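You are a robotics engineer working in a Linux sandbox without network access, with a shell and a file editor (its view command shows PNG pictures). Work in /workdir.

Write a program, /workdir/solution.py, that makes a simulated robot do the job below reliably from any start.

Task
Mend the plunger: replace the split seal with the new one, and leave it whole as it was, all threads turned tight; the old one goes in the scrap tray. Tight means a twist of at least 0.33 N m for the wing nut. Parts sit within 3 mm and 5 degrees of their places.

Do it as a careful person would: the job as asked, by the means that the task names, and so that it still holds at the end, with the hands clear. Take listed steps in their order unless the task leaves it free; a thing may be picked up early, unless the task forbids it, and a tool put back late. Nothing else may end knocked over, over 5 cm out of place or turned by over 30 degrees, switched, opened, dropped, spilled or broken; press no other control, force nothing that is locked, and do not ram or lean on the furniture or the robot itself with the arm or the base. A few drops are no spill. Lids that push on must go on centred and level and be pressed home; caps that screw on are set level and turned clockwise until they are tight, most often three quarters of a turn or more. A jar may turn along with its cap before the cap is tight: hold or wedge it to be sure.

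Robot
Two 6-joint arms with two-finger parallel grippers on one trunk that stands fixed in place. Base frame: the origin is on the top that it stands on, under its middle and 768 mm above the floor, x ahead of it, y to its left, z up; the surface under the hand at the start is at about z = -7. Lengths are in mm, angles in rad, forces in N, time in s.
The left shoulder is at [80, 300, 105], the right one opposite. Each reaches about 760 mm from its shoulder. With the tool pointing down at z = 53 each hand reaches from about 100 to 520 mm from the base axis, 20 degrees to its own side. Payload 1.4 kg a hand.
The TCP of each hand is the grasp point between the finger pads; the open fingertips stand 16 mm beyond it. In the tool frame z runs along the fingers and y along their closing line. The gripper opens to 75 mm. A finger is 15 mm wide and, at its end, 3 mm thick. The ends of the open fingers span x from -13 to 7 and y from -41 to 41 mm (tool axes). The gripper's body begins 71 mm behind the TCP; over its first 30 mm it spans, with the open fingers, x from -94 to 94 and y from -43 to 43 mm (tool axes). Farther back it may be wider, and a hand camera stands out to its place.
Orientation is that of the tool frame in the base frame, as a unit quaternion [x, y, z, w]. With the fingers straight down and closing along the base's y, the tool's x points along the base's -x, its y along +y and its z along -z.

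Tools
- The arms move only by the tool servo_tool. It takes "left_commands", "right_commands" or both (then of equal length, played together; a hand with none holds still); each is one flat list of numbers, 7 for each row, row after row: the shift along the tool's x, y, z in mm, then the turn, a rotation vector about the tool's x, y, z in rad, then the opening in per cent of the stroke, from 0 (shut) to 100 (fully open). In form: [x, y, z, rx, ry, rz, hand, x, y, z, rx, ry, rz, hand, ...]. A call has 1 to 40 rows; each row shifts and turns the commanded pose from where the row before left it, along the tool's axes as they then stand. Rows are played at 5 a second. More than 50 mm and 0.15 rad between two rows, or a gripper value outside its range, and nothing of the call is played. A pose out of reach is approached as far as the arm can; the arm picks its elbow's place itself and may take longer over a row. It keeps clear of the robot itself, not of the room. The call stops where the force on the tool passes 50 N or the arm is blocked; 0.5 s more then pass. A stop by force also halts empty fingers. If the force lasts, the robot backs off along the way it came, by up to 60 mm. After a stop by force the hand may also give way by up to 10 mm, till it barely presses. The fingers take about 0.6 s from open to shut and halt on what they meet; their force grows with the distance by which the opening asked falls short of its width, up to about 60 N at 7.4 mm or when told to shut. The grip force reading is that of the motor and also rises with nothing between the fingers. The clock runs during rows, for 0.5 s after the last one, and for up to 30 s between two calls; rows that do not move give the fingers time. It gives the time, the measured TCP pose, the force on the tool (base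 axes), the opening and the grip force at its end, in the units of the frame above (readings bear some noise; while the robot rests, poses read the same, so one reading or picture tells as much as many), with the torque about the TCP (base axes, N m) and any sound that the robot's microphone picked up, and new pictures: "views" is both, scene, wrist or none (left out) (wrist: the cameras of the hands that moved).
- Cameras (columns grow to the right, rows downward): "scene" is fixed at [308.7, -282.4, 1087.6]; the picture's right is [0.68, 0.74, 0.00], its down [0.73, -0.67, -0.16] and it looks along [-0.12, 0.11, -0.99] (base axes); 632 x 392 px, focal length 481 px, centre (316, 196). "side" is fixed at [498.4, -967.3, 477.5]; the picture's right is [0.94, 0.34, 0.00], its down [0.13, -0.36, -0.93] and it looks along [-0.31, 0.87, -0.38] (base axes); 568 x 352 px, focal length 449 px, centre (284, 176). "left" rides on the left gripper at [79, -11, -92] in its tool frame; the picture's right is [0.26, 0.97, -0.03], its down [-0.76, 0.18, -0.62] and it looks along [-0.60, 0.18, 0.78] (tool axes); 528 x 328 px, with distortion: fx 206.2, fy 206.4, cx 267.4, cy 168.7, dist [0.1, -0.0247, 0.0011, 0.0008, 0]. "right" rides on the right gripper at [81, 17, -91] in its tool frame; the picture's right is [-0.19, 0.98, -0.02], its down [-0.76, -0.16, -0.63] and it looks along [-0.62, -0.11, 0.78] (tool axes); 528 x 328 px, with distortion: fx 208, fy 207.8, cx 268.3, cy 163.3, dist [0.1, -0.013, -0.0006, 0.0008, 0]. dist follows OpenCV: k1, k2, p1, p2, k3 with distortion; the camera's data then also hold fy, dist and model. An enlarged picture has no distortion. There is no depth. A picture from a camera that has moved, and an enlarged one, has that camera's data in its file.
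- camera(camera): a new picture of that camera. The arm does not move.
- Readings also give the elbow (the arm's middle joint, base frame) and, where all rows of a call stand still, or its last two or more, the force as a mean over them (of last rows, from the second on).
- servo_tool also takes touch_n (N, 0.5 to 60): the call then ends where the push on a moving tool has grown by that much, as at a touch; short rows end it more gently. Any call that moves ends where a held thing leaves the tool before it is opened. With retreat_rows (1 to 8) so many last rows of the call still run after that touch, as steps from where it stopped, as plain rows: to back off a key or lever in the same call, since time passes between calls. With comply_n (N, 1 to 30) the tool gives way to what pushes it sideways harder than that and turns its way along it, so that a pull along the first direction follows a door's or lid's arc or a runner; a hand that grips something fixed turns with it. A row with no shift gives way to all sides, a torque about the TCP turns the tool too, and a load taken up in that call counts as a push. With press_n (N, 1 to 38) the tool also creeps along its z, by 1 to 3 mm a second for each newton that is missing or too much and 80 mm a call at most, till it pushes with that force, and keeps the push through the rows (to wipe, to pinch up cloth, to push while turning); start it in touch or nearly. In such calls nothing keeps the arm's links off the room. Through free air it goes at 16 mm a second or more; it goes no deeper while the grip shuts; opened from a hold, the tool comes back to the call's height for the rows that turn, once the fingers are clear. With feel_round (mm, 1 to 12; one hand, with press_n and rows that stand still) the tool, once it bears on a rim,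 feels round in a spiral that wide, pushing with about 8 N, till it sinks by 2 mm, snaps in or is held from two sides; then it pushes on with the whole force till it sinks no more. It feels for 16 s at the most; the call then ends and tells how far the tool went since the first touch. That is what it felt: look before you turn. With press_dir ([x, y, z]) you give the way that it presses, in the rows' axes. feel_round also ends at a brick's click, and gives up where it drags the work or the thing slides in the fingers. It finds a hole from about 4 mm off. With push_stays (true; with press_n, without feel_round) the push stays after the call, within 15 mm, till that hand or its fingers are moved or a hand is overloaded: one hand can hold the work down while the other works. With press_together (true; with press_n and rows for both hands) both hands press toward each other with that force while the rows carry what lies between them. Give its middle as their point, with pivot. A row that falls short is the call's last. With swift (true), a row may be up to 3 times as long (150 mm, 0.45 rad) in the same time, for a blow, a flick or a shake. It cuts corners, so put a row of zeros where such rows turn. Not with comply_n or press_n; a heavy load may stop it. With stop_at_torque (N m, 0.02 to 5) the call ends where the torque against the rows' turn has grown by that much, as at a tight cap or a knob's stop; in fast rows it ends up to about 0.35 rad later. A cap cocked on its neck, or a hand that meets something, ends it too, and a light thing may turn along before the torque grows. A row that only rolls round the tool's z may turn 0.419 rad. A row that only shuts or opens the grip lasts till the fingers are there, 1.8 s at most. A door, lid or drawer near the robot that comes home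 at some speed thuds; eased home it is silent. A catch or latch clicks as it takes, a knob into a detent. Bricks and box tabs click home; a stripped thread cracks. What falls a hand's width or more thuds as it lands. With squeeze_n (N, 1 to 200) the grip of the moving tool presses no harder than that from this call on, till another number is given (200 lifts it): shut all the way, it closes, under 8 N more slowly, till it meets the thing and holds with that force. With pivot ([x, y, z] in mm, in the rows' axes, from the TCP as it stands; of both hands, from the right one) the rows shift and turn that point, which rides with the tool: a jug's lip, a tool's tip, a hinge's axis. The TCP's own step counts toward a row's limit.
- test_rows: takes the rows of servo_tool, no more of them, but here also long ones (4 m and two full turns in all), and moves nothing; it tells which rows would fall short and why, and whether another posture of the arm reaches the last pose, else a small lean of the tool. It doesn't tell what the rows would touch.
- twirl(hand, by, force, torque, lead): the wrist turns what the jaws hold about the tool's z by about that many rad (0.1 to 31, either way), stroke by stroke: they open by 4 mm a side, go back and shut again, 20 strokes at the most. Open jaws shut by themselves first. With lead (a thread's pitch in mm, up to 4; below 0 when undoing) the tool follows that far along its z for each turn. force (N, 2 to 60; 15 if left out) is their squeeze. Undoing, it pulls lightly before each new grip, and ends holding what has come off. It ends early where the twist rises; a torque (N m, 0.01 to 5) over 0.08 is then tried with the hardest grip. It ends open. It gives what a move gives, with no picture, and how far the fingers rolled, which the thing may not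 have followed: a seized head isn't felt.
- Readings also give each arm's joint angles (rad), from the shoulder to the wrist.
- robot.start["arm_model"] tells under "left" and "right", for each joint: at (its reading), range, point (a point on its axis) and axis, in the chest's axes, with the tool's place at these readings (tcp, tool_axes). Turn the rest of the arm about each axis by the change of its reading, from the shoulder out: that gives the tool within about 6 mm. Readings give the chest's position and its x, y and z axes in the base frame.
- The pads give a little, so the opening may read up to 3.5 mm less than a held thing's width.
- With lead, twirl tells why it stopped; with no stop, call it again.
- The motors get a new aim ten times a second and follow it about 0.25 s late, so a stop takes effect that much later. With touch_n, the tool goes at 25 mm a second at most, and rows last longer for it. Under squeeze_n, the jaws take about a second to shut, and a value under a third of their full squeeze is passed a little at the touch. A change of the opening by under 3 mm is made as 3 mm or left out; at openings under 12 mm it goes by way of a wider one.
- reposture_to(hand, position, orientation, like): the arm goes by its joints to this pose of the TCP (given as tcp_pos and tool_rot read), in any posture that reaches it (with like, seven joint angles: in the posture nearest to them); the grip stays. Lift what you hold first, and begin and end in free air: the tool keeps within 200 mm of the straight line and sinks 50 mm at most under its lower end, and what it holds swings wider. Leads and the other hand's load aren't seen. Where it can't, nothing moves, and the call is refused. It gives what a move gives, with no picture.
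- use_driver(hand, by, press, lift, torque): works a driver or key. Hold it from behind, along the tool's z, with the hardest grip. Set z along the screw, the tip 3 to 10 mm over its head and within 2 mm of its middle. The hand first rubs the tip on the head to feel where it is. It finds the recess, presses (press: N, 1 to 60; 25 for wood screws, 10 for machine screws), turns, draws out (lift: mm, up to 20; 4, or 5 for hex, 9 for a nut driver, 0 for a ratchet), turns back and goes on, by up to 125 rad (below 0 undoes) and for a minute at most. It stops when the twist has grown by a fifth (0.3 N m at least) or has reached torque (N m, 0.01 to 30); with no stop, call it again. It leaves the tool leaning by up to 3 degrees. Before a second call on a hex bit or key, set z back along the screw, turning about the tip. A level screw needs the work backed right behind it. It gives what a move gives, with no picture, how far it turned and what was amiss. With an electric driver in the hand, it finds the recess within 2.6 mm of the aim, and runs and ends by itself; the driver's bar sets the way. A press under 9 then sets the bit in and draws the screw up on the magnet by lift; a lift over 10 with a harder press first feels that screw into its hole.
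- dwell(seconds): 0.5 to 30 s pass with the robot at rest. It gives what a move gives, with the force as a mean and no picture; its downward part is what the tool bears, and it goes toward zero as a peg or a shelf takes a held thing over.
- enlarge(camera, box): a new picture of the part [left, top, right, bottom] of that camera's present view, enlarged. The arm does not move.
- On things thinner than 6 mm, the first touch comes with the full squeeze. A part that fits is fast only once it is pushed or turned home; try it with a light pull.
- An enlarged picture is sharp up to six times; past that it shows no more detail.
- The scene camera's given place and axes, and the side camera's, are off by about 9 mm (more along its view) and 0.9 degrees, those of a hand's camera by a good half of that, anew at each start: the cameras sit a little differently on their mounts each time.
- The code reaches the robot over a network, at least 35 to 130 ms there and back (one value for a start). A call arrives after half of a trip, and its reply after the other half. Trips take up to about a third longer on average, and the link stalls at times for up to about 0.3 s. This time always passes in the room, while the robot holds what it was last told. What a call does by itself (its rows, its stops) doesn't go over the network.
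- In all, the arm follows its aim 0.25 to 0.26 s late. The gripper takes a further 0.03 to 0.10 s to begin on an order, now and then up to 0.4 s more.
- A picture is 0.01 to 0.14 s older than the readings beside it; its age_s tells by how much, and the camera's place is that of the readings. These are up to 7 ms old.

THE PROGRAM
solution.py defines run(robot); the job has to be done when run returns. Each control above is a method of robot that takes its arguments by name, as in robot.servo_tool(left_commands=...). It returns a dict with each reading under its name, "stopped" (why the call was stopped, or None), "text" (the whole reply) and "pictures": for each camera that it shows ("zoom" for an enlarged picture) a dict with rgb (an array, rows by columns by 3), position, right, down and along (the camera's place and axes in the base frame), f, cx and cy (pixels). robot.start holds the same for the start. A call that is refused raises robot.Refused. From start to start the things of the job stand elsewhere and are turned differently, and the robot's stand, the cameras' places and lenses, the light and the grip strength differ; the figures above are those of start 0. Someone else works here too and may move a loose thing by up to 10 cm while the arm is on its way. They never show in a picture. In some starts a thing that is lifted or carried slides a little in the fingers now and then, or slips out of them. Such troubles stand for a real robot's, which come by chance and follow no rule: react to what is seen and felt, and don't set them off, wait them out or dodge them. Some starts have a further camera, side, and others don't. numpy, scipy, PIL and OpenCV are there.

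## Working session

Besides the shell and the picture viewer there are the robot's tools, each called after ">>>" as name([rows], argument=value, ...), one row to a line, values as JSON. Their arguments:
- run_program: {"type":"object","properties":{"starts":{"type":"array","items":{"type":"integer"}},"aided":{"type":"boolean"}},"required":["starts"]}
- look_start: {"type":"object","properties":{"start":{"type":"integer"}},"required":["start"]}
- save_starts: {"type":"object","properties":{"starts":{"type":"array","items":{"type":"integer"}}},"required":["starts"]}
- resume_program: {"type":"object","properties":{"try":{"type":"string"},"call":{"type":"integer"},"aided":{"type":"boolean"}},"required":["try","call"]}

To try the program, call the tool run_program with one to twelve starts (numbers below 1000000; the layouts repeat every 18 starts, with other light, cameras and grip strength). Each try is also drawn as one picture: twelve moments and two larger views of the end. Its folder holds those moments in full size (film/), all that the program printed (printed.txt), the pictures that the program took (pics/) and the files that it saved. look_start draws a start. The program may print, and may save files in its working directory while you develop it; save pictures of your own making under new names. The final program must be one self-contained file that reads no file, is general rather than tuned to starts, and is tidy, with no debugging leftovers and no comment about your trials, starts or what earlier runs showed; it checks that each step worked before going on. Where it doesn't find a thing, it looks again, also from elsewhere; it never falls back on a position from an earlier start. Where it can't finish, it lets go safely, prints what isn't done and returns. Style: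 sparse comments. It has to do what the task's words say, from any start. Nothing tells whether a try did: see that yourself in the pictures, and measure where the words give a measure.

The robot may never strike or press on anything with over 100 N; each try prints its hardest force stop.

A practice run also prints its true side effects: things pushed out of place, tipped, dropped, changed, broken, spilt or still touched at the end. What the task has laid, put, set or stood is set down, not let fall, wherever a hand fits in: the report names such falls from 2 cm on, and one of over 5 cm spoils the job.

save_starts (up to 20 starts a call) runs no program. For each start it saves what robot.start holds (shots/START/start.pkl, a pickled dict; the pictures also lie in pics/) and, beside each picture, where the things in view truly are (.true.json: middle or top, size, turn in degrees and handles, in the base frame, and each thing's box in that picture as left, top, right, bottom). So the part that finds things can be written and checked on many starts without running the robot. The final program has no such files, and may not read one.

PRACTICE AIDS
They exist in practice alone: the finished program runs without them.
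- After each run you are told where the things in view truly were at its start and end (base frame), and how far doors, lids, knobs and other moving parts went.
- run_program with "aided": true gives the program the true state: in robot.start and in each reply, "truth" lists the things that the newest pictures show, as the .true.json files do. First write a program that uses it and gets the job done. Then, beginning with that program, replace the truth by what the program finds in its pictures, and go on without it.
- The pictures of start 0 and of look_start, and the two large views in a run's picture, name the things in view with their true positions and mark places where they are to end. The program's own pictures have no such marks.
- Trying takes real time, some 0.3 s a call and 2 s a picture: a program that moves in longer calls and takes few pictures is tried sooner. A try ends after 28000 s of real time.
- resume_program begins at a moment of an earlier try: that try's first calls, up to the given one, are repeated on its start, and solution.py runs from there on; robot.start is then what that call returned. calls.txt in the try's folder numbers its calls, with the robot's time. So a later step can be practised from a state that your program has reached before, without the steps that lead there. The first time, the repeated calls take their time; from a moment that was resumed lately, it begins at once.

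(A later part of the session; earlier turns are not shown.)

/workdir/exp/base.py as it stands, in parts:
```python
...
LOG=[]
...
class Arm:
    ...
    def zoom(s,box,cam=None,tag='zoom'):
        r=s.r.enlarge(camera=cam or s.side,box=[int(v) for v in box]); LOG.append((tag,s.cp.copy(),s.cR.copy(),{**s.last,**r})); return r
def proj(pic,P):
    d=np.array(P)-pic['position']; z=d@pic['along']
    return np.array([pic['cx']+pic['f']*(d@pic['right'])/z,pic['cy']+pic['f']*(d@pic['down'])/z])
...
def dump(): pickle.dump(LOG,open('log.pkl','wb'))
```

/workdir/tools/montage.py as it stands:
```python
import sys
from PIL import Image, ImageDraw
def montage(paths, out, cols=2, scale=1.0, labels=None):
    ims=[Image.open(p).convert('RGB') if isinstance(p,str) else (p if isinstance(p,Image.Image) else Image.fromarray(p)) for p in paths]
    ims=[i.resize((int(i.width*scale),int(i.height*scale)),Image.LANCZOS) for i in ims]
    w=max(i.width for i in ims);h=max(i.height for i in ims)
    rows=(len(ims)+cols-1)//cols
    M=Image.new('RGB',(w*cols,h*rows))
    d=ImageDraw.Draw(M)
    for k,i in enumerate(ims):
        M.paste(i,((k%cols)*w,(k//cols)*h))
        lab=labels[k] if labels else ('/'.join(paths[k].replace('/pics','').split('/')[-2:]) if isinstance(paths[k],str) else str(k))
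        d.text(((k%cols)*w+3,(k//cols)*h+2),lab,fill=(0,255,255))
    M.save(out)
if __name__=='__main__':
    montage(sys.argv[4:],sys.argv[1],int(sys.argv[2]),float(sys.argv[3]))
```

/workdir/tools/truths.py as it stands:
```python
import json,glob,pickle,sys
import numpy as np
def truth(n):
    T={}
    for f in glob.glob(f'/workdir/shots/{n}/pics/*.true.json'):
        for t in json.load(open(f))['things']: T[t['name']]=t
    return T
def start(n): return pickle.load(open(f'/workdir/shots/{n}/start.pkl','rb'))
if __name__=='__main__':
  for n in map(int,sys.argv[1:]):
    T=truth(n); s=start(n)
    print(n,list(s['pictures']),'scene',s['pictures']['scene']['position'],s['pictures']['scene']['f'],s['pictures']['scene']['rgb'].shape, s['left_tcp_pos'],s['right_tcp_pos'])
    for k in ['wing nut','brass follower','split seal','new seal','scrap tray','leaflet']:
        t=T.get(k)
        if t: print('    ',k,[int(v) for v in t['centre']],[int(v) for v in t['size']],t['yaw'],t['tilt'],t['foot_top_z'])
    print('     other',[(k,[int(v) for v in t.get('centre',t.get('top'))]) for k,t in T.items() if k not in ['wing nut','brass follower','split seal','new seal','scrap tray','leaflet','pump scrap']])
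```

```bash
cd /workdir && head -50 runs/004_start16/printed.txt | cut -c1-220; head -12 runs/004_start16/calls.txt | cut -c1-200; ls runs/004_start16 runs/004_start16/pics
```

```text
still      t=0.8 p=[ 398.  -296.7  118.4] err=[0. 0. 0.] rerr=[0. 0. 0.] q=[0.009 0.463 1.285 1.426 1.567 0.005] F=[ 0.2 -0.2 -0.1] T=[-0.03 -0.02  0.01] w=74.9 g=0.0 
still      t=1.6 p=[ 398.  -296.7  118.4] err=[0. 0. 0.] rerr=[0. 0. 0.] q=[0.009 0.463 1.285 1.426 1.567 0.005] F=[-1.6 -0.2 -0.1] T=[0.01 0.   0.  ] w=74.9 g=0.1 
still      t=2.5 p=[ 398.  -296.7  118.4] err=[0. 0. 0.] rerr=[0. 0. 0.] q=[0.009 0.463 1.285 1.426 1.567 0.005] F=[0.  0.2 0.4] T=[ 0.02  0.01 -0.01] w=74.9 g=0.0 
up         t=3.5 p=[ 399.7 -296.2  145. ] err=[  1.7   0.5 -53.4] rerr=[ 0.  -0.9  0.1] q=[0.009 0.468 1.168 1.522 1.567 0.005] F=[-1.4 -0.8 -1.9] T=[ 0.03 -0.06 -0.02] w=74.9 g=0.1 
still      t=4.4 p=[ 400.  -296.7  144.9] err=[  2.    0.  -53.5] rerr=[ 0.  -1.   0.1] q=[0.007 0.468 1.168 1.52  1.567 0.005] F=[-1.  -0.2  1. ] T=[ 0.   -0.02 -0.04] w=74.9 g=0.1 
still      t=5.2 p=[ 400.  -296.7  144.9] err=[  2.    0.  -53.5] rerr=[ 0.  -1.   0.1] q=[0.007 0.468 1.168 1.52  1.567 0.005] F=[0.2 0.3 0. ] T=[ 0.01 -0.05  0.  ] w=74.9 g=0.1 
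over       t=8.3 p=[263.8 -31.  145.9] err=[ -1.2   0.  -54.1] rerr=[-0.1 -0.4 -0.2] q=[0.923 0.438 1.206 1.494 1.576 0.007] F=[-2.8 -3.9 -1.9] T=[0.04 0.01 0.03] w=74.9 g=0.1 
time_s: 8.3
left_tcp_pos: [397.8, 296.3, 112.1]
left_tool_rot: [0.002, 1.0, -0.002, -0.009]
left_wrist_force: [-0.6, -1.1, 0.4]
left_torque: [0.0, 0.0, 0.01]
left_width: 74.9
left_grip_force: 0.0
left_joint angles: [0.009, 0.449, 0.0, 1.33, 1.382, 1.567, 0.005]
left_elbow: [193.8, 298.9, 343.0]
right_tcp_pos: [263.8, -31.0, 145.9]
right_tool_rot: [-0.442, 0.897, -0.002, 0.003]
right_wrist_force: [-2.8, -3.9, -1.9]
right_torque: [0.04, 0.01, 0.03]
right_width: 74.9
right_grip_force: 0.1
right_joint angles: [0.923, 0.438, 0.0, 1.206, 1.494, 1.576, 0.007]
right_elbow: [140.0, -194.8, 344.2]
right joints allow a turn about the tool's z of: [2.094, -2.094]
chest position: [0.1, -0.0, 105.0]
chest axes: [[1.0, 0.0, 0.0], [0.0, 1.0, 0.0], [0.0, 0.0, 1.0]]
g50        t=9.9 p=[264.  -31.5 145.5] err=[ -1.   -0.5 -54.5] rerr=[-0.  -0.3 -0.1] q=[0.922 0.438 1.208 1.494 1.574 0.003] F=[-0.7 -1.4 -0.3] T=[-0.03 -0.01 -0.03] w=38.2 g=0.0 
g0         t=11.8 p=[264.3 -31.4 145.3] err=[ -0.7  -0.4 -54.7] rerr=[-0.  -0.3 -0.2] q=[0.922 0.438 1.208 1.492 1.574 0.005] F=[-0.1  0.2 -0.6] T=[0.   0.01 0.06] w=0.0 g=38.4 
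g100       t=13.8 p=[263.9 -31.2 144.8] err=[ -1.1  -0.2 -55.2] rerr=[-0.  -0.3 -0.2] q=[0.923 0.438 1.21  1.491 1.574 0.005] F=[ 0.1  0.1 -0.4] T=[-0.01 -0.02 -0.04] w=74.9 g=0.0 
near       t=14.9 p=[263.8 -30.4  99. ] err=[ -1.2   0.6 -56. ] rerr=[-0.2 -0.2 -0.2] q=[0.923 0.429 1.403 1.309 1.574 0.007] F=[1.9 0.5 2.1] T=[0.02 0.02 0.  ] w=74.9 g=0.0 
[1,0,0]    t=16.2 p=[265.2 -31.5  98.8] err=[ -1.3  -0.5 -56.2] rerr=[-0.2 -0.2 -0.2] q=[0.92  0.429 1.405 1.307 1.574 0.003] F=[1.8 3.2 0. ] T=[-0.03 -0.01 -0.03] w=74.9 g=0.1 
[1,0,0]    t=17.0 p=[265.6 -31.4  99.1] err=[ -2.4  -0.4 -55.9] rerr=[-0.2 -0.2 -0.2] q=[0.918 0.429 1.403 1.309 1.574 0.002] F=[ 0.5  3.1 -0.3] T=[ 0.01  0.04 -0.04] w=74.9 g=0.0 
[1,0,0]    t=17.9 p=[266.4 -31.6  99.3] err=[ -3.1  -0.6 -55.7] rerr=[-0.  -0.3 -0.1] q=[0.916 0.431 1.401 1.309 1.574 0.   ] F=[-1.  -1.5 -0.7] T=[ 0.01 -0.01  0.  ] w=74.9 g=0.1 
[1,0,0]    t=18.7 p=[268.2 -30.4 101.3] err=[ -2.8   0.6 -53.7] rerr=[ 0.4 -0.3 -0.1] q=[ 0.913  0.433  1.391  1.311  1.571 -0.003] F=[-1.  -1.6 -0.7] T=[ 0.03  0.   -0.03] w=74.9 g=0.0 
[-1,0,0]   t=19.6 p=[267.9 -30.1 101.4] err=[ -1.6   0.9 -53.6] rerr=[ 0.4 -0.3 -0.1] q=[ 0.915  0.433  1.391  1.311  1.571 -0.003] F=[-1.2 -0.8 -0.9] T=[0.04 0.05 0.  ] w=74.9 g=0.1 
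[-1,0,0]   t=20.4 p=[267.2 -29.7 101. ] err=[ -0.8   1.3 -54. ] rerr=[ 0.4 -0.3  0. ] q=[ 0.916  0.431  1.391  1.311  1.571 -0.003] F=[0.5 1.3 1.8] T=[0.03 0.02 0.03] w=74.9 g=0.1 
[-1,0,0]   t=21.3 p=[266.8 -29.5 101. ] err=[  0.3   1.5 -54. ] rerr=[ 0.5 -0.4  0. ] q=[ 0.918  0.429  1.396  1.307  1.571 -0.002] F=[1.4 2.4 2.2] T=[0.01 0.06 0.01] w=74.9 g=0.0 
[-1,0,0]   t=22.2 p=[266.  -29.1 101.4] err=[  1.    1.9 -53.6] rerr=[ 0.6 -0.5 -0.1] q=[0.92  0.424 1.4   1.304 1.571 0.002] F=[4.7 3.3 2.3] T=[ 0.01  0.07 -0.02] w=74.9 g=0.1 
[-1,0,0]   t=23.1 p=[266.  -29.4 101.2] err=[  2.5   1.6 -53.8] rerr=[ 0.6 -0.5 -0.1] q=[0.92  0.422 1.403 1.302 1.571 0.002] F=[ 2.  -0.2  1.4] T=[0.03 0.   0.02] w=74.9 g=0.1 
[-1,0,0]   t=23.9 p=[265.  -29.7 101.5] err=[  3.    1.3 -53.5] rerr=[ 0.7 -0.7 -0.3] q=[0.922 0.417 1.408 1.299 1.573 0.007] F=[4.9 3.9 2.5] T=[0.01 0.07 0.03] w=74.9 g=0.1 
[0,1,0]    t=24.8 p=[265.  -29.6 101.3] err=[  3.   -0.1 -53.7] rerr=[ 0.6 -0.7 -0.2] q=[0.923 0.419 1.407 1.299 1.574 0.007] F=[0.8 0.3 2.5] T=[0.07 0.08 0.  ] w=74.9 g=0.1 
[0,1,0]    t=25.6 p=[264.2 -29.7 101.2] err=[  2.2  -1.7 -53.8] rerr=[ 0.4 -0.7 -0.2] q=[0.925 0.421 1.407 1.302 1.576 0.01 ] F=[-0.7 -1.3  1.1] T=[ 0.02 -0.01  0.02] w=74.9 g=0.1 
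[0,1,0]    t=26.5 p=[261.9 -27.5 100.5] err=[ -0.1  -1.  -54.5] rerr=[ 0.1 -0.5  0. ] q=[0.934 0.429 1.398 1.309 1.578 0.016] F=[-1.7 -2.3 -1.2] T=[ 0.03 -0.02  0.03] w=74.9 g=0.1 
[0,1,0]    t=27.3 p=[262.4 -26.  101.1] err=[  0.4  -1.  -53.9] rerr=[ 0.1 -0.5  0. ] q=[0.935 0.435 1.388 1.314 1.576 0.016] F=[-1.7 -1.4 -0.4] T=[-0.02  0.01  0.05] w=74.9 g=0.1 
[0,-1,0]   t=28.2 p=[262.9 -26.2 101.1] err=[  0.9   0.3 -53.9] rerr=[ 0.1 -0.5 -0.1] q=[0.934 0.435 1.389 1.312 1.576 0.016] F=[0.4 0.8 0.5] T=[ 0.03 -0.01  0.03] w=74.9 g=0.2 
[0,-1,0]   t=29.0 p=[262.3 -27.6  99.7] err=[  0.3   0.4 -55.3] rerr=[-0.2 -0.2 -0.1] q=[0.934 0.435 1.395 1.312 1.576 0.016] F=[0.1 0.7 0.2] T=[ 0.01  0.03 -0.02] w=74.9 g=0.0 
[0,-1,0]   t=29.9 p=[262.5 -28.4  99.6] err=[  0.5   1.1 -55.4] rerr=[-0.3 -0.2 -0.1] q=[0.932 0.433 1.396 1.312 1.576 0.014] F=[0.6 1.9 0.9] T=[ 0.01 -0.05  0.  ] w=74.9 g=0.1 
[0,-1,0]   t=30.8 p=[261.5 -30.9  99.2] err=[ -0.5   0.1 -55.8] rerr=[-0.5 -0.1 -0.1] q=[0.93  0.426 1.41  1.311 1.578 0.012] F=[-1.5  0.  -0.3] T=[ 0.04  0.02 -0.02] w=74.9 g=0.0 
[0,0,1]    t=31.8 p=[261.6 -31.4  99.4] err=[ -0.4  -0.4 -57.1] rerr=[-0.5 -0.1 -0.1] q=[0.929 0.426 1.408 1.312 1.578 0.01 ] F=[-3.3 -3.  -2.3] T=[-0.01 -0.04  0.  ] w=74.9 g=0.1 
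1 0.8 s servo_tool
2 1.6 s servo_tool
3 2.5 s servo_tool
4 3.5 s servo_tool
5 4.4 s servo_tool
6 5.2 s servo_tool
7 8.3 s servo_tool
8 9.9 s servo_tool
9 11.8 s servo_tool
10 12.0 s enlarge
11 13.8 s servo_tool
12 14.9 s servo_tool
runs/004_start16:
calls.txt
film
film.png
log.pkl
pics
printed.txt
solution.py

runs/004_start16/pics:
000_left.json
000_left.png
000_right.json
000_right.png
000_scene.json
000_scene.png
000_side.json
000_side.png
008_right.json
008_right.png
009_right.json
009_right.png
010_right.json
010_right.png
012_zoom.json
012_zoom.png
014_right.json
014_right.png
014_scene.json
014_scene.png
015_zoom.json
015_zoom.png
016_zoom.json
016_zoom.png
017_zoom.json
017_zoom.png
046_right.json
046_right.png
047_right.json
047_right.png
048_right.json
048_right.png
```

View /workdir/runs/004_start16/film.png

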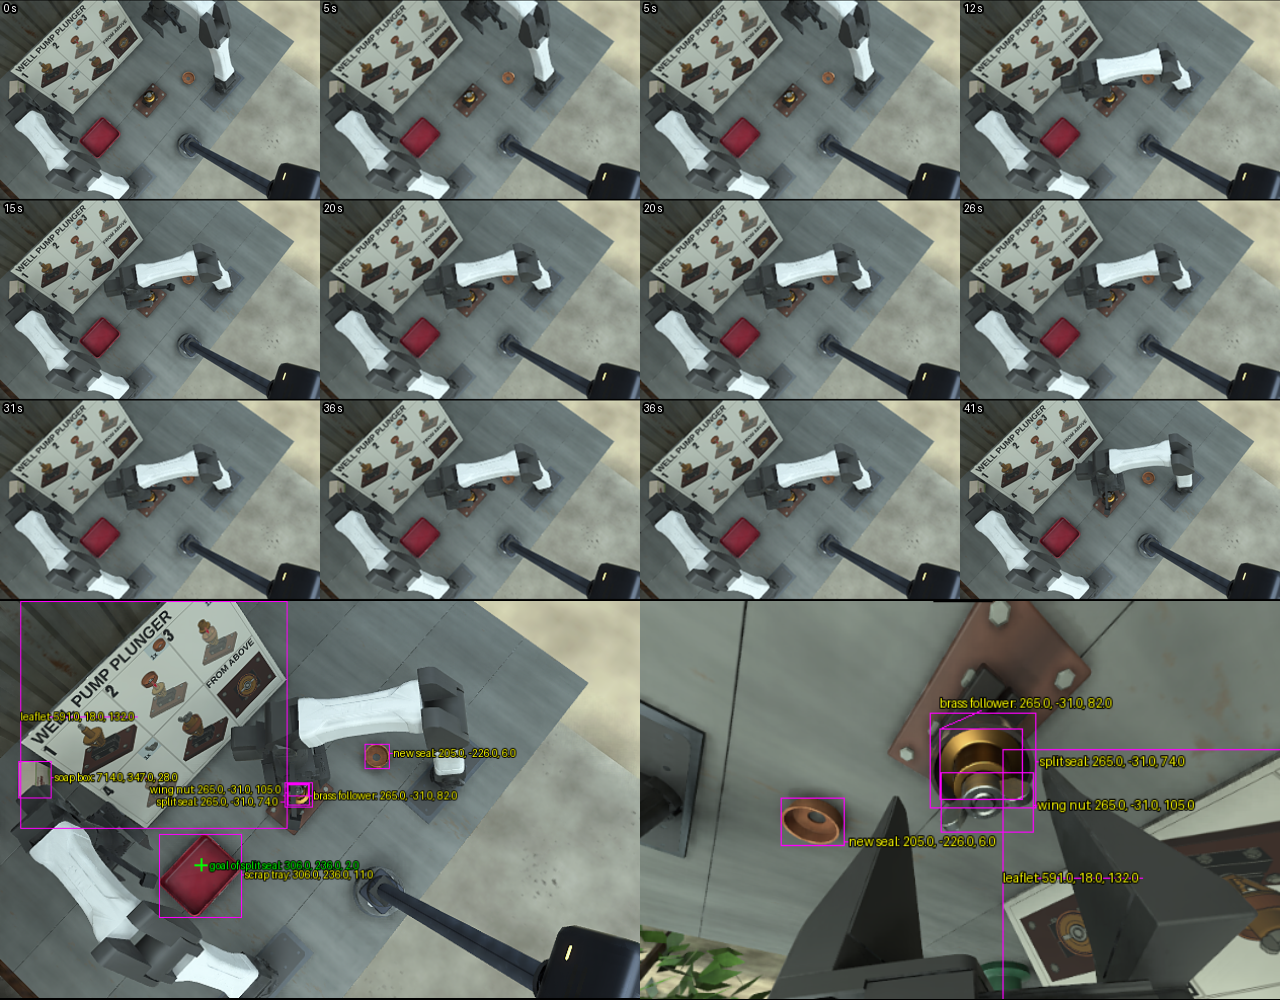

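```bash
cd /workdir && python3 tools/montage.py view/a.png 3 1.0 runs/004_start16/pics/{008_right,009_right,010_right,012_zoom,014_right,015_zoom,016_zoom,017_zoom,046_right}.png
```

```text
(no output)
```

View /workdir/view/a.png

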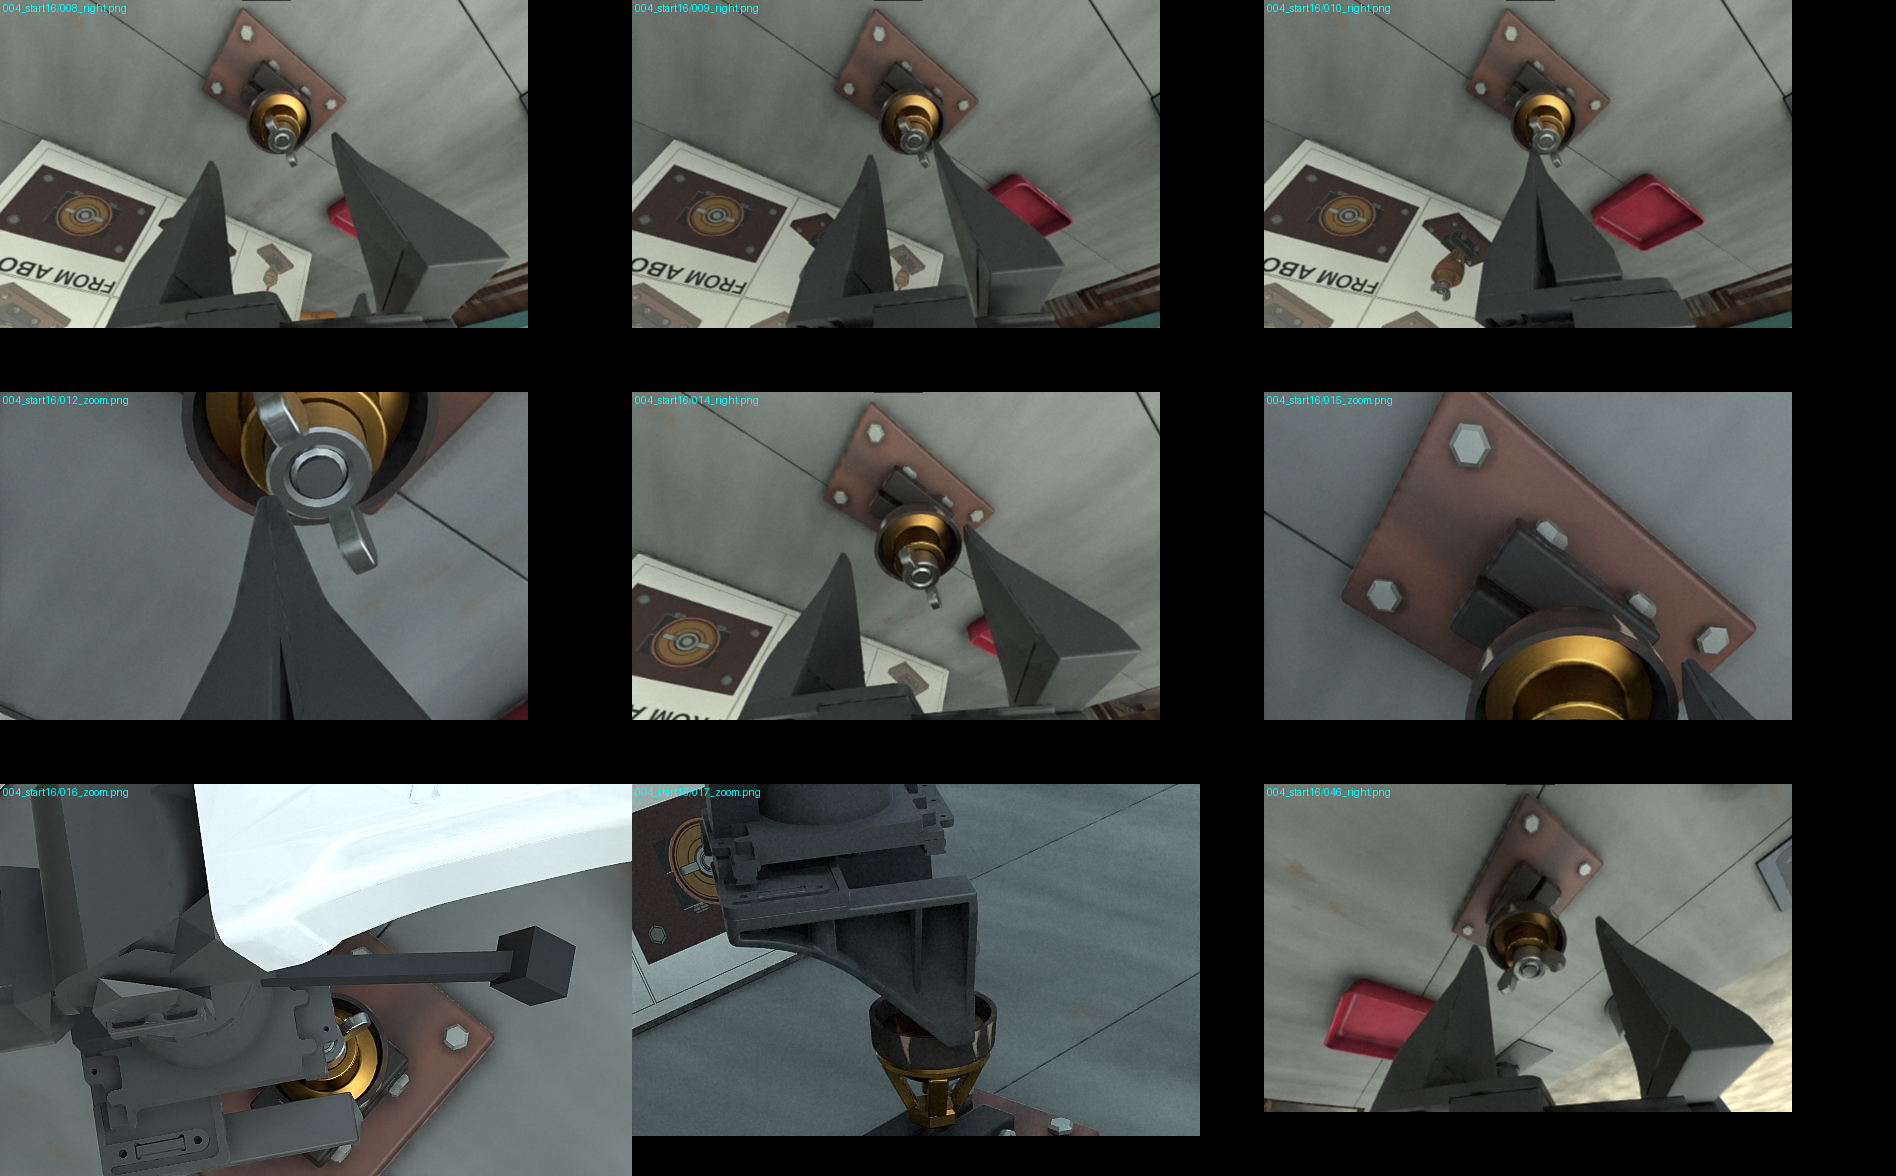

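```bash
cd /workdir && cat > tools/t1.py <<'EOF'
import sys; sys.path.insert(0,'tools')
from truths import *
from scipy.spatial.transform import Rotation as Rot
np.set_printoptions(precision=2, suppress=True, linewidth=200)
for n in range(0,24):
    s=start(n); o=''
    for side in ('left','right'):
        p=s['pictures'][side]; R=Rot.from_quat(s[side+'_tool_rot']).as_matrix()
        o+=f" {side[0]} {(R.T@(p['position']-s[side+'_tcp_pos'])).round(0)} {R.T@p['along']} f={p['f']} {p['rgb'].shape[:2]}"
    print(n,o)
print({k:v for k,v in p.items() if k!='rgb'})
EOF
python3 tools/t1.py; cat runs/004_start16/pics/012_zoom.json; echo; cat runs/004_start16/pics/010_right.json
cat > tools/t2.py <<'EOF'
import sys; sys.path.insert(0,'tools')
from truths import *
from montage import montage
import cv2
L=pickle.load(open('runs/004_start16/log.pkl','rb')); T=truth(16)
ims=[]
for tag,cp,cR,r in L:
    p=r['pictures'].get('right') if r.get('pictures') else None
    if p is None or tag in('g50','g0'): continue
    im=cv2.resize(p['rgb'],None,fx=1.5,fy=1.5)
    Rc=np.array([p['right'],p['down'],p['along']])
    K=np.array([[p['f'],0,p['cx']],[0,p['fy'],p['cy']],[0,0,1]])
    for k in ('split seal','new seal'):
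        t=T[k]; a=np.linspace(0,6.28,60); P=np.c_[t['centre'][0]+t['size'][1]/2*np.cos(a),t['centre'][1]+t['size'][1]/2*np.sin(a),0*a+t['foot_top_z'][1]]
        Q=(P-p['position'])@Rc.T
        if Q[:,2].min()<10: continue
        u=cv2.projectPoints(Q,np.zeros(3),np.zeros(3),K,np.array(p['dist']))[0][:,0]*1.5
        cv2.polylines(im,[u.astype(np.int32)],True,(0,255,0))
    ims.append(im)
montage(ims,'view/a.png',2)
EOF
python3 tools/t2.py
```

```text
0  l [ 79. -12. -91.] [-0.6   0.18  0.78] f=206.2 (328, 528) r [ 80.  17. -91.] [-0.62 -0.11  0.78] f=208.0 (328, 528)
1  l [ 79. -18. -90.] [-0.69  0.15  0.7 ] f=222.8 (328, 528) r [ 83.  11. -91.] [-0.63 -0.11  0.77] f=228.8 (328, 528)
2  l [ 76. -22. -93.] [-0.69  0.14  0.71] f=213.6 (328, 528) r [ 77.  15. -90.] [-0.64 -0.08  0.76] f=200.4 (328, 528)
3  l [ 85. -13. -91.] [-0.6   0.07  0.79] f=222.8 (328, 528) r [ 79.  16. -94.] [-0.62 -0.07  0.78] f=222.1 (328, 528)
4  l [ 82. -23. -89.] [-0.59  0.13  0.8 ] f=198.1 (328, 528) r [ 77.  17. -94.] [-0.69 -0.15  0.71] f=244.0 (328, 528)
5  l [ 79. -13. -90.] [-0.58  0.17  0.8 ] f=228.9 (328, 528) r [ 79.  16. -91.] [-0.63 -0.09  0.77] f=234.3 (328, 528)
6  l [ 84. -16. -90.] [-0.63  0.07  0.78] f=223.9 (328, 528) r [ 74.  22. -90.] [-0.61 -0.09  0.79] f=215.1 (328, 528)
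7  l [ 76. -15. -91.] [-0.64  0.11  0.76] f=204.1 (328, 528) r [ 79.  19. -95.] [-0.59 -0.14  0.79] f=209.0 (328, 528)
8  l [ 77. -23. -95.] [-0.68  0.1   0.73] f=201.0 (328, 528) r [ 75.  19. -92.] [-0.68 -0.2   0.71] f=216.1 (328, 528)
9  l [ 81. -17. -92.] [-0.62  0.13  0.78] f=200.7 (328, 528) r [ 81.  21. -93.] [-0.58 -0.14  0.8 ] f=222.9 (328, 528)
10  l [ 81. -22. -93.] [-0.58  0.18  0.79] f=220.6 (328, 528) r [ 80.  15. -91.] [-0.62 -0.14  0.77] f=229.5 (328, 528)
11  l [ 83. -17. -90.] [-0.63  0.14  0.76] f=222.6 (328, 528) r [ 78.  15. -94.] [-0.59 -0.11  0.8 ] f=217.9 (328, 528)
12  l [ 82. -11. -93.] [-0.67  0.14  0.73] f=224.3 (328, 528) r [ 79.  13. -91.] [-0.63 -0.14  0.76] f=216.8 (328, 528)
13  l [ 80. -15. -94.] [-0.61  0.08  0.79] f=224.3 (328, 528) r [ 80.  16. -95.] [-0.59 -0.13  0.8 ] f=215.2 (328, 528)
14  l [ 82. -13. -94.] [-0.71  0.12  0.7 ] f=208.9 (328, 528) r [ 77.  16. -90.] [-0.62 -0.06  0.78] f=190.4 (328, 528)
15  l [ 81. -15. -90.] [-0.65  0.15  0.74] f=232.8 (328, 528) r [ 80.  15. -95.] [-0.71 -0.11  0.7 ] f=199.7 (328, 528)
16  l [ 85. -23. -93.] [-0.67  0.18  0.72] f=196.6 (328, 528) r [ 80.  16. -90.] [-0.63 -0.16  0.76] f=201.4 (328, 528)
17  l [ 73. -19. -90.] [-0.58  0.17  0.8 ] f=230.5 (328, 528) r [ 86.  10. -95.] [-0.68 -0.2   0.7 ] f=193.7 (328, 528)
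18  l [ 75. -11. -89.] [-0.64  0.14  0.76] f=199.2 (328, 528) r [ 80.  21. -90.] [-0.59 -0.08  0.8 ] f=224.9 (328, 528)
19  l [ 86. -15. -93.] [-0.6   0.08  0.8 ] f=222.8 (328, 528) r [ 80.  16. -92.] [-0.68 -0.12  0.73] f=218.8 (328, 528)
20  l [ 83. -13. -94.] [-0.59  0.11  0.8 ] f=226.9 (328, 528) r [ 79.  22. -91.] [-0.64 -0.14  0.76] f=228.1 (328, 528)
21  l [ 76. -16. -90.] [-0.63  0.13  0.77] f=225.6 (328, 528) r [ 83.  16. -92.] [-0.67 -0.2   0.72] f=212.2 (328, 528)
22  l [ 78. -18. -93.] [-0.68  0.09  0.73] f=226.9 (328, 528) r [ 82.  20. -92.] [-0.64 -0.14  0.75] f=204.5 (328, 528)
23  l [ 82. -17. -92.] [-0.69  0.15  0.71] f=219.0 (328, 528) r [ 77.  13. -87.] [-0.66 -0.18  0.73] f=187.4 (328, 528)
{'position': array([ 322.7, -283.1,  214.3]), 'right': array([ 0.18,  0.98, -0.08]), 'down': array([ 0.75, -0.08,  0.66]), 'along': array([ 0.64, -0.18, -0.75]), 'f': 187.4, 'cx': 270.8, 'cy': 165.9, 'fy': 187.7, 'dist': array([ 0.05, -0.01, -0.  , -0.  ,  0.  ]), 'model': 'radial', 'age_s': 0.032}
{"position": [203.1, -85.5, 234.3], "right": [-0.6137, 0.7896, 0.004], "down": [0.5991, 0.4622, 0.6538], "along": [0.5144, 0.4036, -0.7567], "f": 765.0, "cx": 236.1, "cy": 185.2, "age_s": 0.022}
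{"position": [203.1, -85.5, 234.3], "right": [-0.6137, 0.7896, 0.004], "down": [0.5991, 0.4622, 0.6538], "along": [0.5144, 0.4036, -0.7567], "f": 201.4, "cx": 260.6, "cy": 168.6, "fy": 202.2, "dist": [0.0599, -0.0175, 0.0002, -0.001, 0], "model": "radial", "age_s": 0.028}
```

View /workdir/view/a.png

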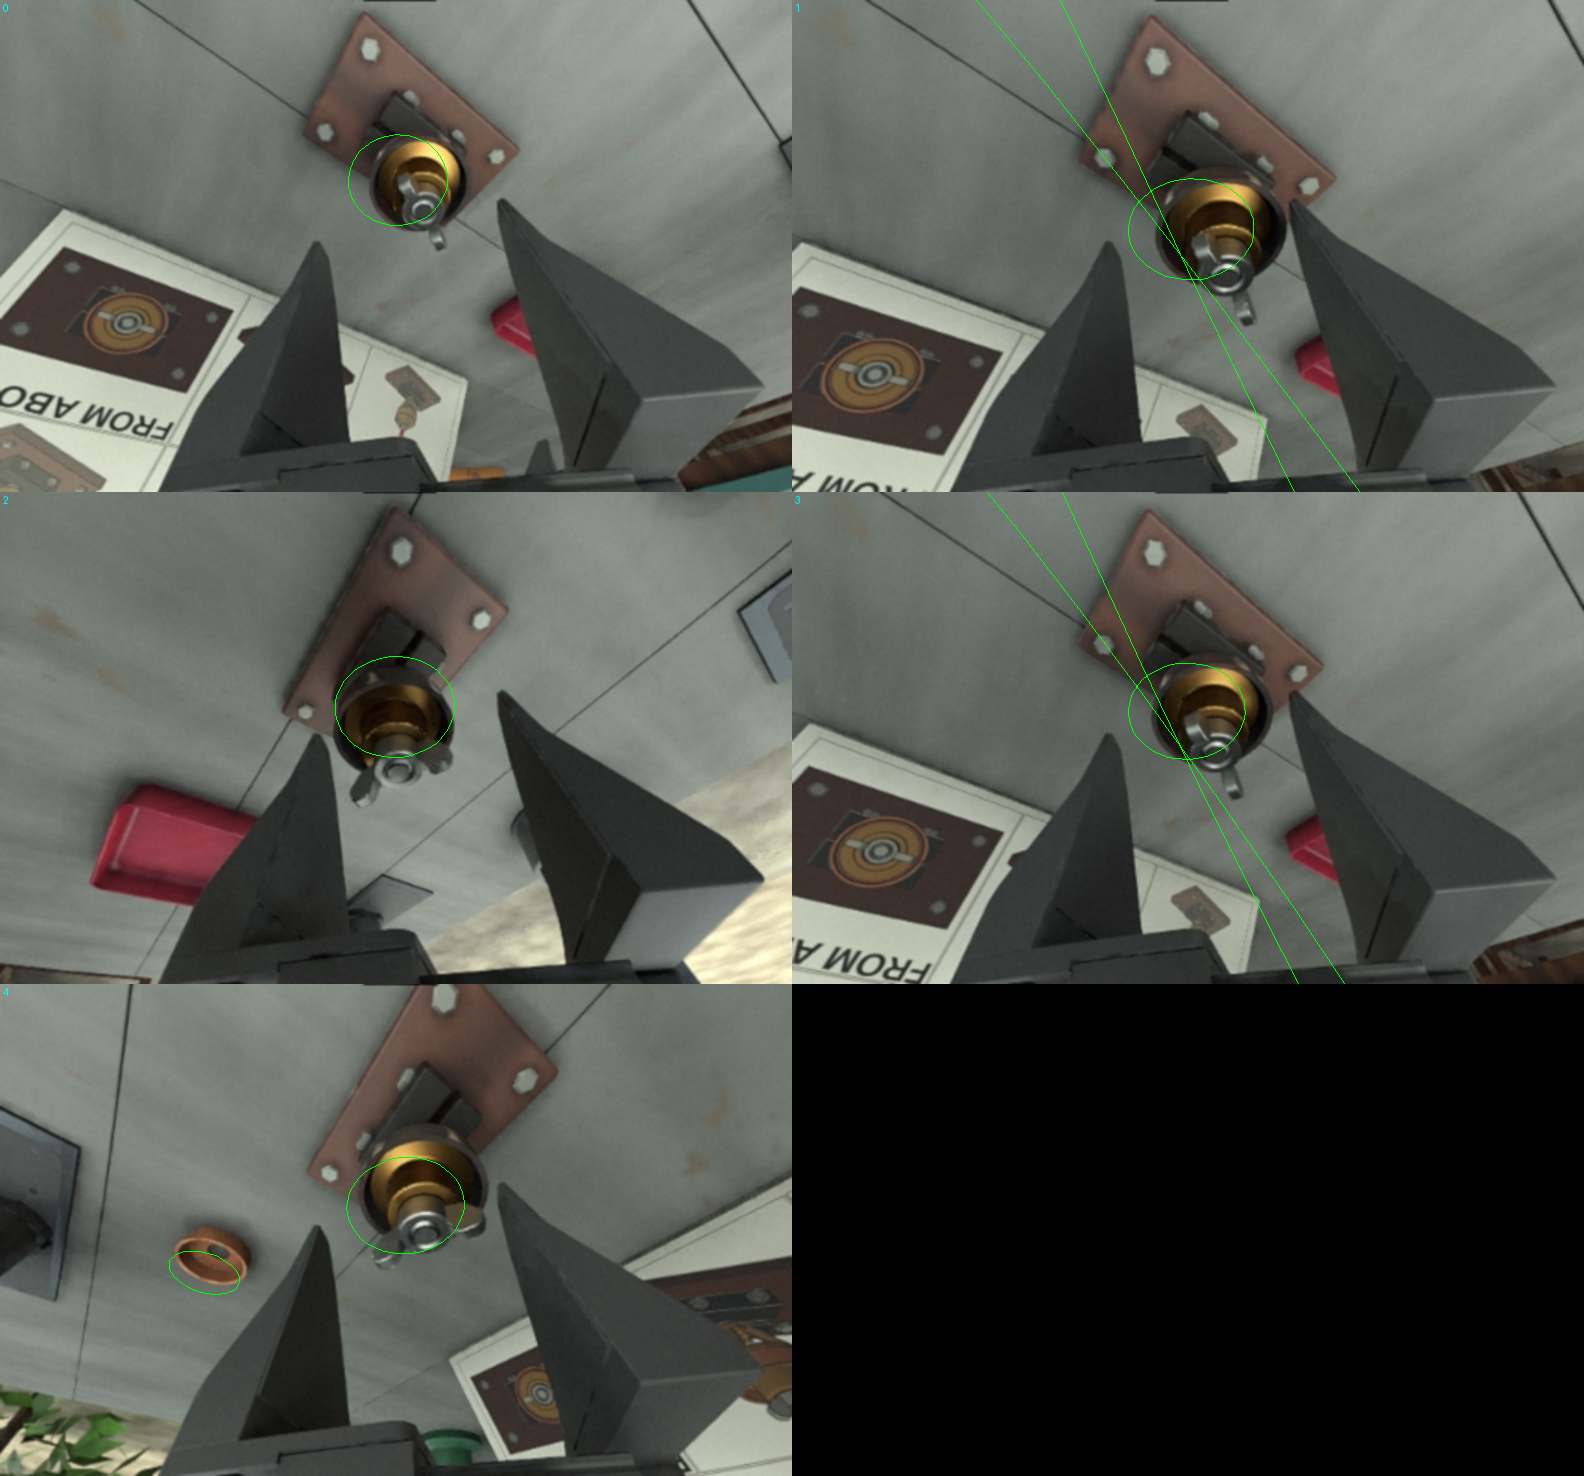

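```bash
cd /workdir
cat > exp/kin.py <<'EOF'
import numpy as np
from scipy.spatial.transform import Rotation as Rot
def rot(v):
    t=np.linalg.norm(v)
    if t<1e-12: return np.eye(3)
    x,y,z=np.asarray(v)/t; K=np.array([[0,-z,y],[z,0,-x],[-y,x,0]])
    return np.eye(3)+np.sin(t)*K+(1-np.cos(t))*K@K
def rotvec(R): return Rot.from_matrix(R).as_rotvec()
J=[0,1,3,4,5,6]
class Chain:
    def __init__(s,start,side):
        m=start['arm_model'][side]; c=np.array(start['chest position'])
        s.at=np.array(m['at'])[J]; s.lim=np.array(m['range'])[J]; s.pt=np.array(m['point'])[J]+c; s.ax=np.array(m['axis'])[J]
        s.ax/=np.linalg.norm(s.ax,axis=1)[:,None]
        s.tcp=np.array(m['tcp'])+c; s.R=Rot.from_matrix(np.array(m['tool_axes']).T).as_matrix()
    def fk(s,q,jac=False):
        R=np.eye(3);t=np.zeros(3);A=[];P=[]
        for a,p,d in zip(s.ax,s.pt,q-s.at):
            A.append(R@a);P.append(R@p+t)
            r=rot(a*d); t=R@(p-r@p)+t; R=R@r
        p=R@s.tcp+t
        if jac: return p,R@s.R,np.vstack([np.cross(A,p-np.array(P)).T,np.array(A).T])
        return p,R@s.R
    def ik(s,p,R,q):
        q=np.array(q,float)
        for i in range(60):
            p0,R0,Jm=s.fk(q,True); e=np.r_[p-p0,200*rotvec(R@R0.T)]; Jm[3:]*=200
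            if np.linalg.norm(e)<1e-3: break
            d=np.linalg.solve(Jm.T@Jm+np.eye(6),Jm.T@e); q+=d*min(1,0.4/np.abs(d).max())
        return q,np.linalg.norm(e)
EOF
cat > tools/t3.py <<'EOF'
import sys; sys.path[:0]=['tools','exp']
from truths import *; from kin import *
np.set_printoptions(precision=2, suppress=True, linewidth=200)
s=start(16); c=Chain(s,'right')
L=pickle.load(open('runs/004_start16/log.pkl','rb'))
for tag,cp,cR,r in L[::6]+L[-3:]:
    p,R=c.fk(np.array(r['right_joint angles'])[J]); print(tag,p-r['right_tcp_pos'],np.degrees(rotvec(R@Rot.from_quat(r['right_tool_rot']).as_matrix().T)))
D=np.diag([-1.,1,-1])
for roll in (0,1.57):
  for lean in (0,3,6,10,15,20,30):
    o=[]
    for r in (80,100,130,160,200,250,300,350,400,450,500,550,600):
        best=None;lo=None
        for z in range(0,400,4):
            q,e=c.ik(np.array([60+r,-300,z]),rot([0,-np.radians(lean),0])@rot([0,0,roll])@D,c.at)
            if e<.1 and (q>c.lim[:,0]).all() and (q<c.lim[:,1]).all():
                best=z; lo=z if lo is None else lo
        o.append(f"{r}:{lo}-{best}")
    print(roll,lean,' '.join(o))
EOF
python3 tools/t3.py
```

```text
still [-0.02  0.65 -0.06] [-0.02  0.03  0.11]
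over [ 0.41 -0.11 -0.35] [0.04 0.05 0.02]
zoom [ 0.48 -0.06  0.45] [0.07 0.04 0.02]
[1,0,0] [ 0.21 -0.15 -0.53] [-0.12  0.07 -0.14]
[-1,0,0] [0.17 0.12 0.31] [ 0.01 -0.03  0.06]
[0,-1,0] [-0.32  0.39 -0.36] [-0.04 -0.02  0.03]
[0,0,1] [ 0.32  0.07 -0.36] [ 0.07 -0.06 -0.01]
roll+ [0.04 0.12 0.27] [ 0.03  0.02 -0.  ]
roll0 [0.13 0.08 0.02] [-0.01 -0.03 -0.11]
roll- [-0.28 -0.17 -0.49] [-0.12  0.13  0.01]
0 0 80:0-136 100:0-148 130:0-160 160:0-172 200:0-176 250:0-176 300:0-168 350:0-144 400:0-112 450:0-48 500:None-None 550:None-None 600:None-None
0 3 80:0-140 100:0-152 130:0-168 160:0-180 200:0-188 250:0-188 300:0-180 350:0-160 400:0-128 450:0-76 500:None-None 550:None-None 600:None-None
0 6 80:0-144 100:0-160 130:0-176 160:0-188 200:0-196 250:0-200 300:0-192 350:0-176 400:0-148 450:0-100 500:None-None 550:None-None 600:None-None
0 10 80:0-152 100:0-168 130:0-184 160:0-200 200:0-212 250:0-216 300:0-212 350:0-196 400:0-172 450:0-128 500:0-44 550:None-None 600:None-None
0 15 80:0-160 100:0-180 130:0-200 160:0-216 200:0-228 250:0-236 300:0-236 350:0-224 400:0-200 450:0-160 500:0-92 550:None-None 600:None-None
0 20 80:0-172 100:0-192 130:0-216 160:0-232 200:0-248 250:0-256 300:0-256 350:0-248 400:0-228 450:0-192 500:0-132 550:0-28 600:None-None
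0 30 80:0-200 100:0-224 130:0-252 160:0-272 200:0-288 250:0-300 300:0-304 350:0-300 400:0-280 450:0-252 500:0-204 550:0-128 600:0-12
1.57 0 80:0-112 100:0-124 130:0-144 160:0-160 200:0-172 250:0-176 300:0-176 350:0-164 400:0-140 450:0-104 500:0-36 550:None-None 600:None-None
1.57 3 80:0-116 100:0-132 130:0-152 160:0-168 200:0-180 250:0-192 300:0-188 350:0-180 400:0-160 450:0-124 500:0-64 550:None-None 600:None-None
1.57 6 80:0-120 100:0-136 130:0-160 160:0-176 200:0-192 250:0-204 300:0-204 350:0-196 400:0-176 450:0-144 500:0-92 550:None-None 600:None-None
1.57 10 80:0-120 100:0-144 130:0-168 160:0-188 200:0-208 250:0-220 300:0-224 350:0-216 400:0-200 450:0-172 500:0-124 550:0-28 600:None-None
1.57 15 80:0-124 100:0-152 130:0-180 160:0-204 200:0-224 250:0-240 300:0-248 350:0-244 400:0-232 450:0-204 500:0-164 550:0-84 600:None-None
1.57 20 80:0-116 100:0-156 130:0-196 160:0-220 200:0-248 250:0-264 300:0-272 350:0-272 400:0-260 450:0-236 500:0-196 550:0-132 600:0-8
1.57 30 80:0-68 100:0-132 130:0-216 160:0-256 200:0-288 250:0-312 300:0-324 350:0-324 400:0-316 450:0-296 500:0-260 550:0-208 600:0-128
```

```bash
cd /workdir && cat > exp/e2.py <<'EOF'
def pose(a,p,roll=0,lean=0,side=0):
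    az=np.arctan2(*(np.array(p[:2])-a.base)[::-1])
    return rot([0,0,az])@rot([np.radians(side),-np.radians(lean),0])@rot([0,0,np.radians(roll)])@np.diag([-1.,1,-1])
def feas(a,p,roll,lean,side=0):
    while lean<70:
        R=pose(a,p,roll,lean,side); q,e=a.ch.ik(np.array(p,float),R,a.q[J])
        if e<.1 and (q>a.ch.lim[:,0]+.01).all() and (q<a.ch.lim[:,1]-.03).all(): return R
        lean+=1
def zoom_at(a,P,rad,tag):
    pic=a.last['pictures'][a.side]; u=proj(pic,P); h=rad*pic['f']/((np.array(P)-pic['position'])@pic['along'])
    h=min(h,163); w=h*528/328
    u=np.clip(u,[w,h],[528-w,328-h])
    return a.zoom([u[0]-w,u[1]-h,u[0]+w,u[1]+h],tag=tag)
def run(robot):
    T=truth(robot.start); n=np.array(T['wing nut']['centre'])
    a=Arm(robot,'right' if n[1]<0 else 'left'); a.ch=Chain(robot.start,a.side)
    def go(p,roll=0,lean=0,side=0,**kw): a.go(p,feas(a,p,roll,lean,side),rstep=0.14,**kw)
    go([a.p[0]-40,a.p[1],150])
    go([260,a.p[1],170],views='wrist')
    tip=a.p+a.R@[0,0,5]
    for g in (100,60,25,0):
        a.go(grip=g,hold=3,tag='fing',views='wrist')
        for sg in ((-1,1) if g>50 else (0,)): zoom_at(a,tip+a.R@[0,sg*g*.375,0],22,'zfing')
    for cam in ('scene','side'):
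        u=proj(robot.start['pictures'][cam],n-[0,0,50]); a.zoom([u[0]-75,u[1]-48,u[0]+75,u[1]+48],cam,tag='z'+cam)
    u=(n[:2]-a.base)/np.linalg.norm(n[:2]-a.base); u=np.r_[u,0]; v=np.cross([0,0,1],u)
    go(n+[0,0,60])
    for d,roll,lean,side in [((0,0,45),0,0,0),((0,0,45),60,0,0),((0,0,10),100,0,0),((0,0,10),45,0,0),((0,0,10),0,0,0),((0,0,10),-45,0,0),((0,0,10),-100,0,0),((0,0,10),-45,0,0),((0,0,10),0,0,0),((0,0,45),0,0,15),((0,0,45),0,0,-15),((30,0,90),0,20,0),((-40,50,60),-30,0,0),((-40,-50,60),30,0,0),((-70,0,50),0,20,0),((-50,0,0),0,45,0)]:
        go(n+d[0]*u+d[1]*v+[0,0,d[2]],roll,lean,side,views='wrist',tag='look',hold=1)
        zoom_at(a,[n[0],n[1],10],75,'zplate')
        zoom_at(a,n-[0,0,15],38,'ztop')
    go(n-70*u+[0,0,60],0,10)
    LOG.append(('start',0,0,robot.start))
    dump()
EOF
cat exp/kin.py exp/base.py exp/e2.py > solution.py
```

```text
(no output)
```

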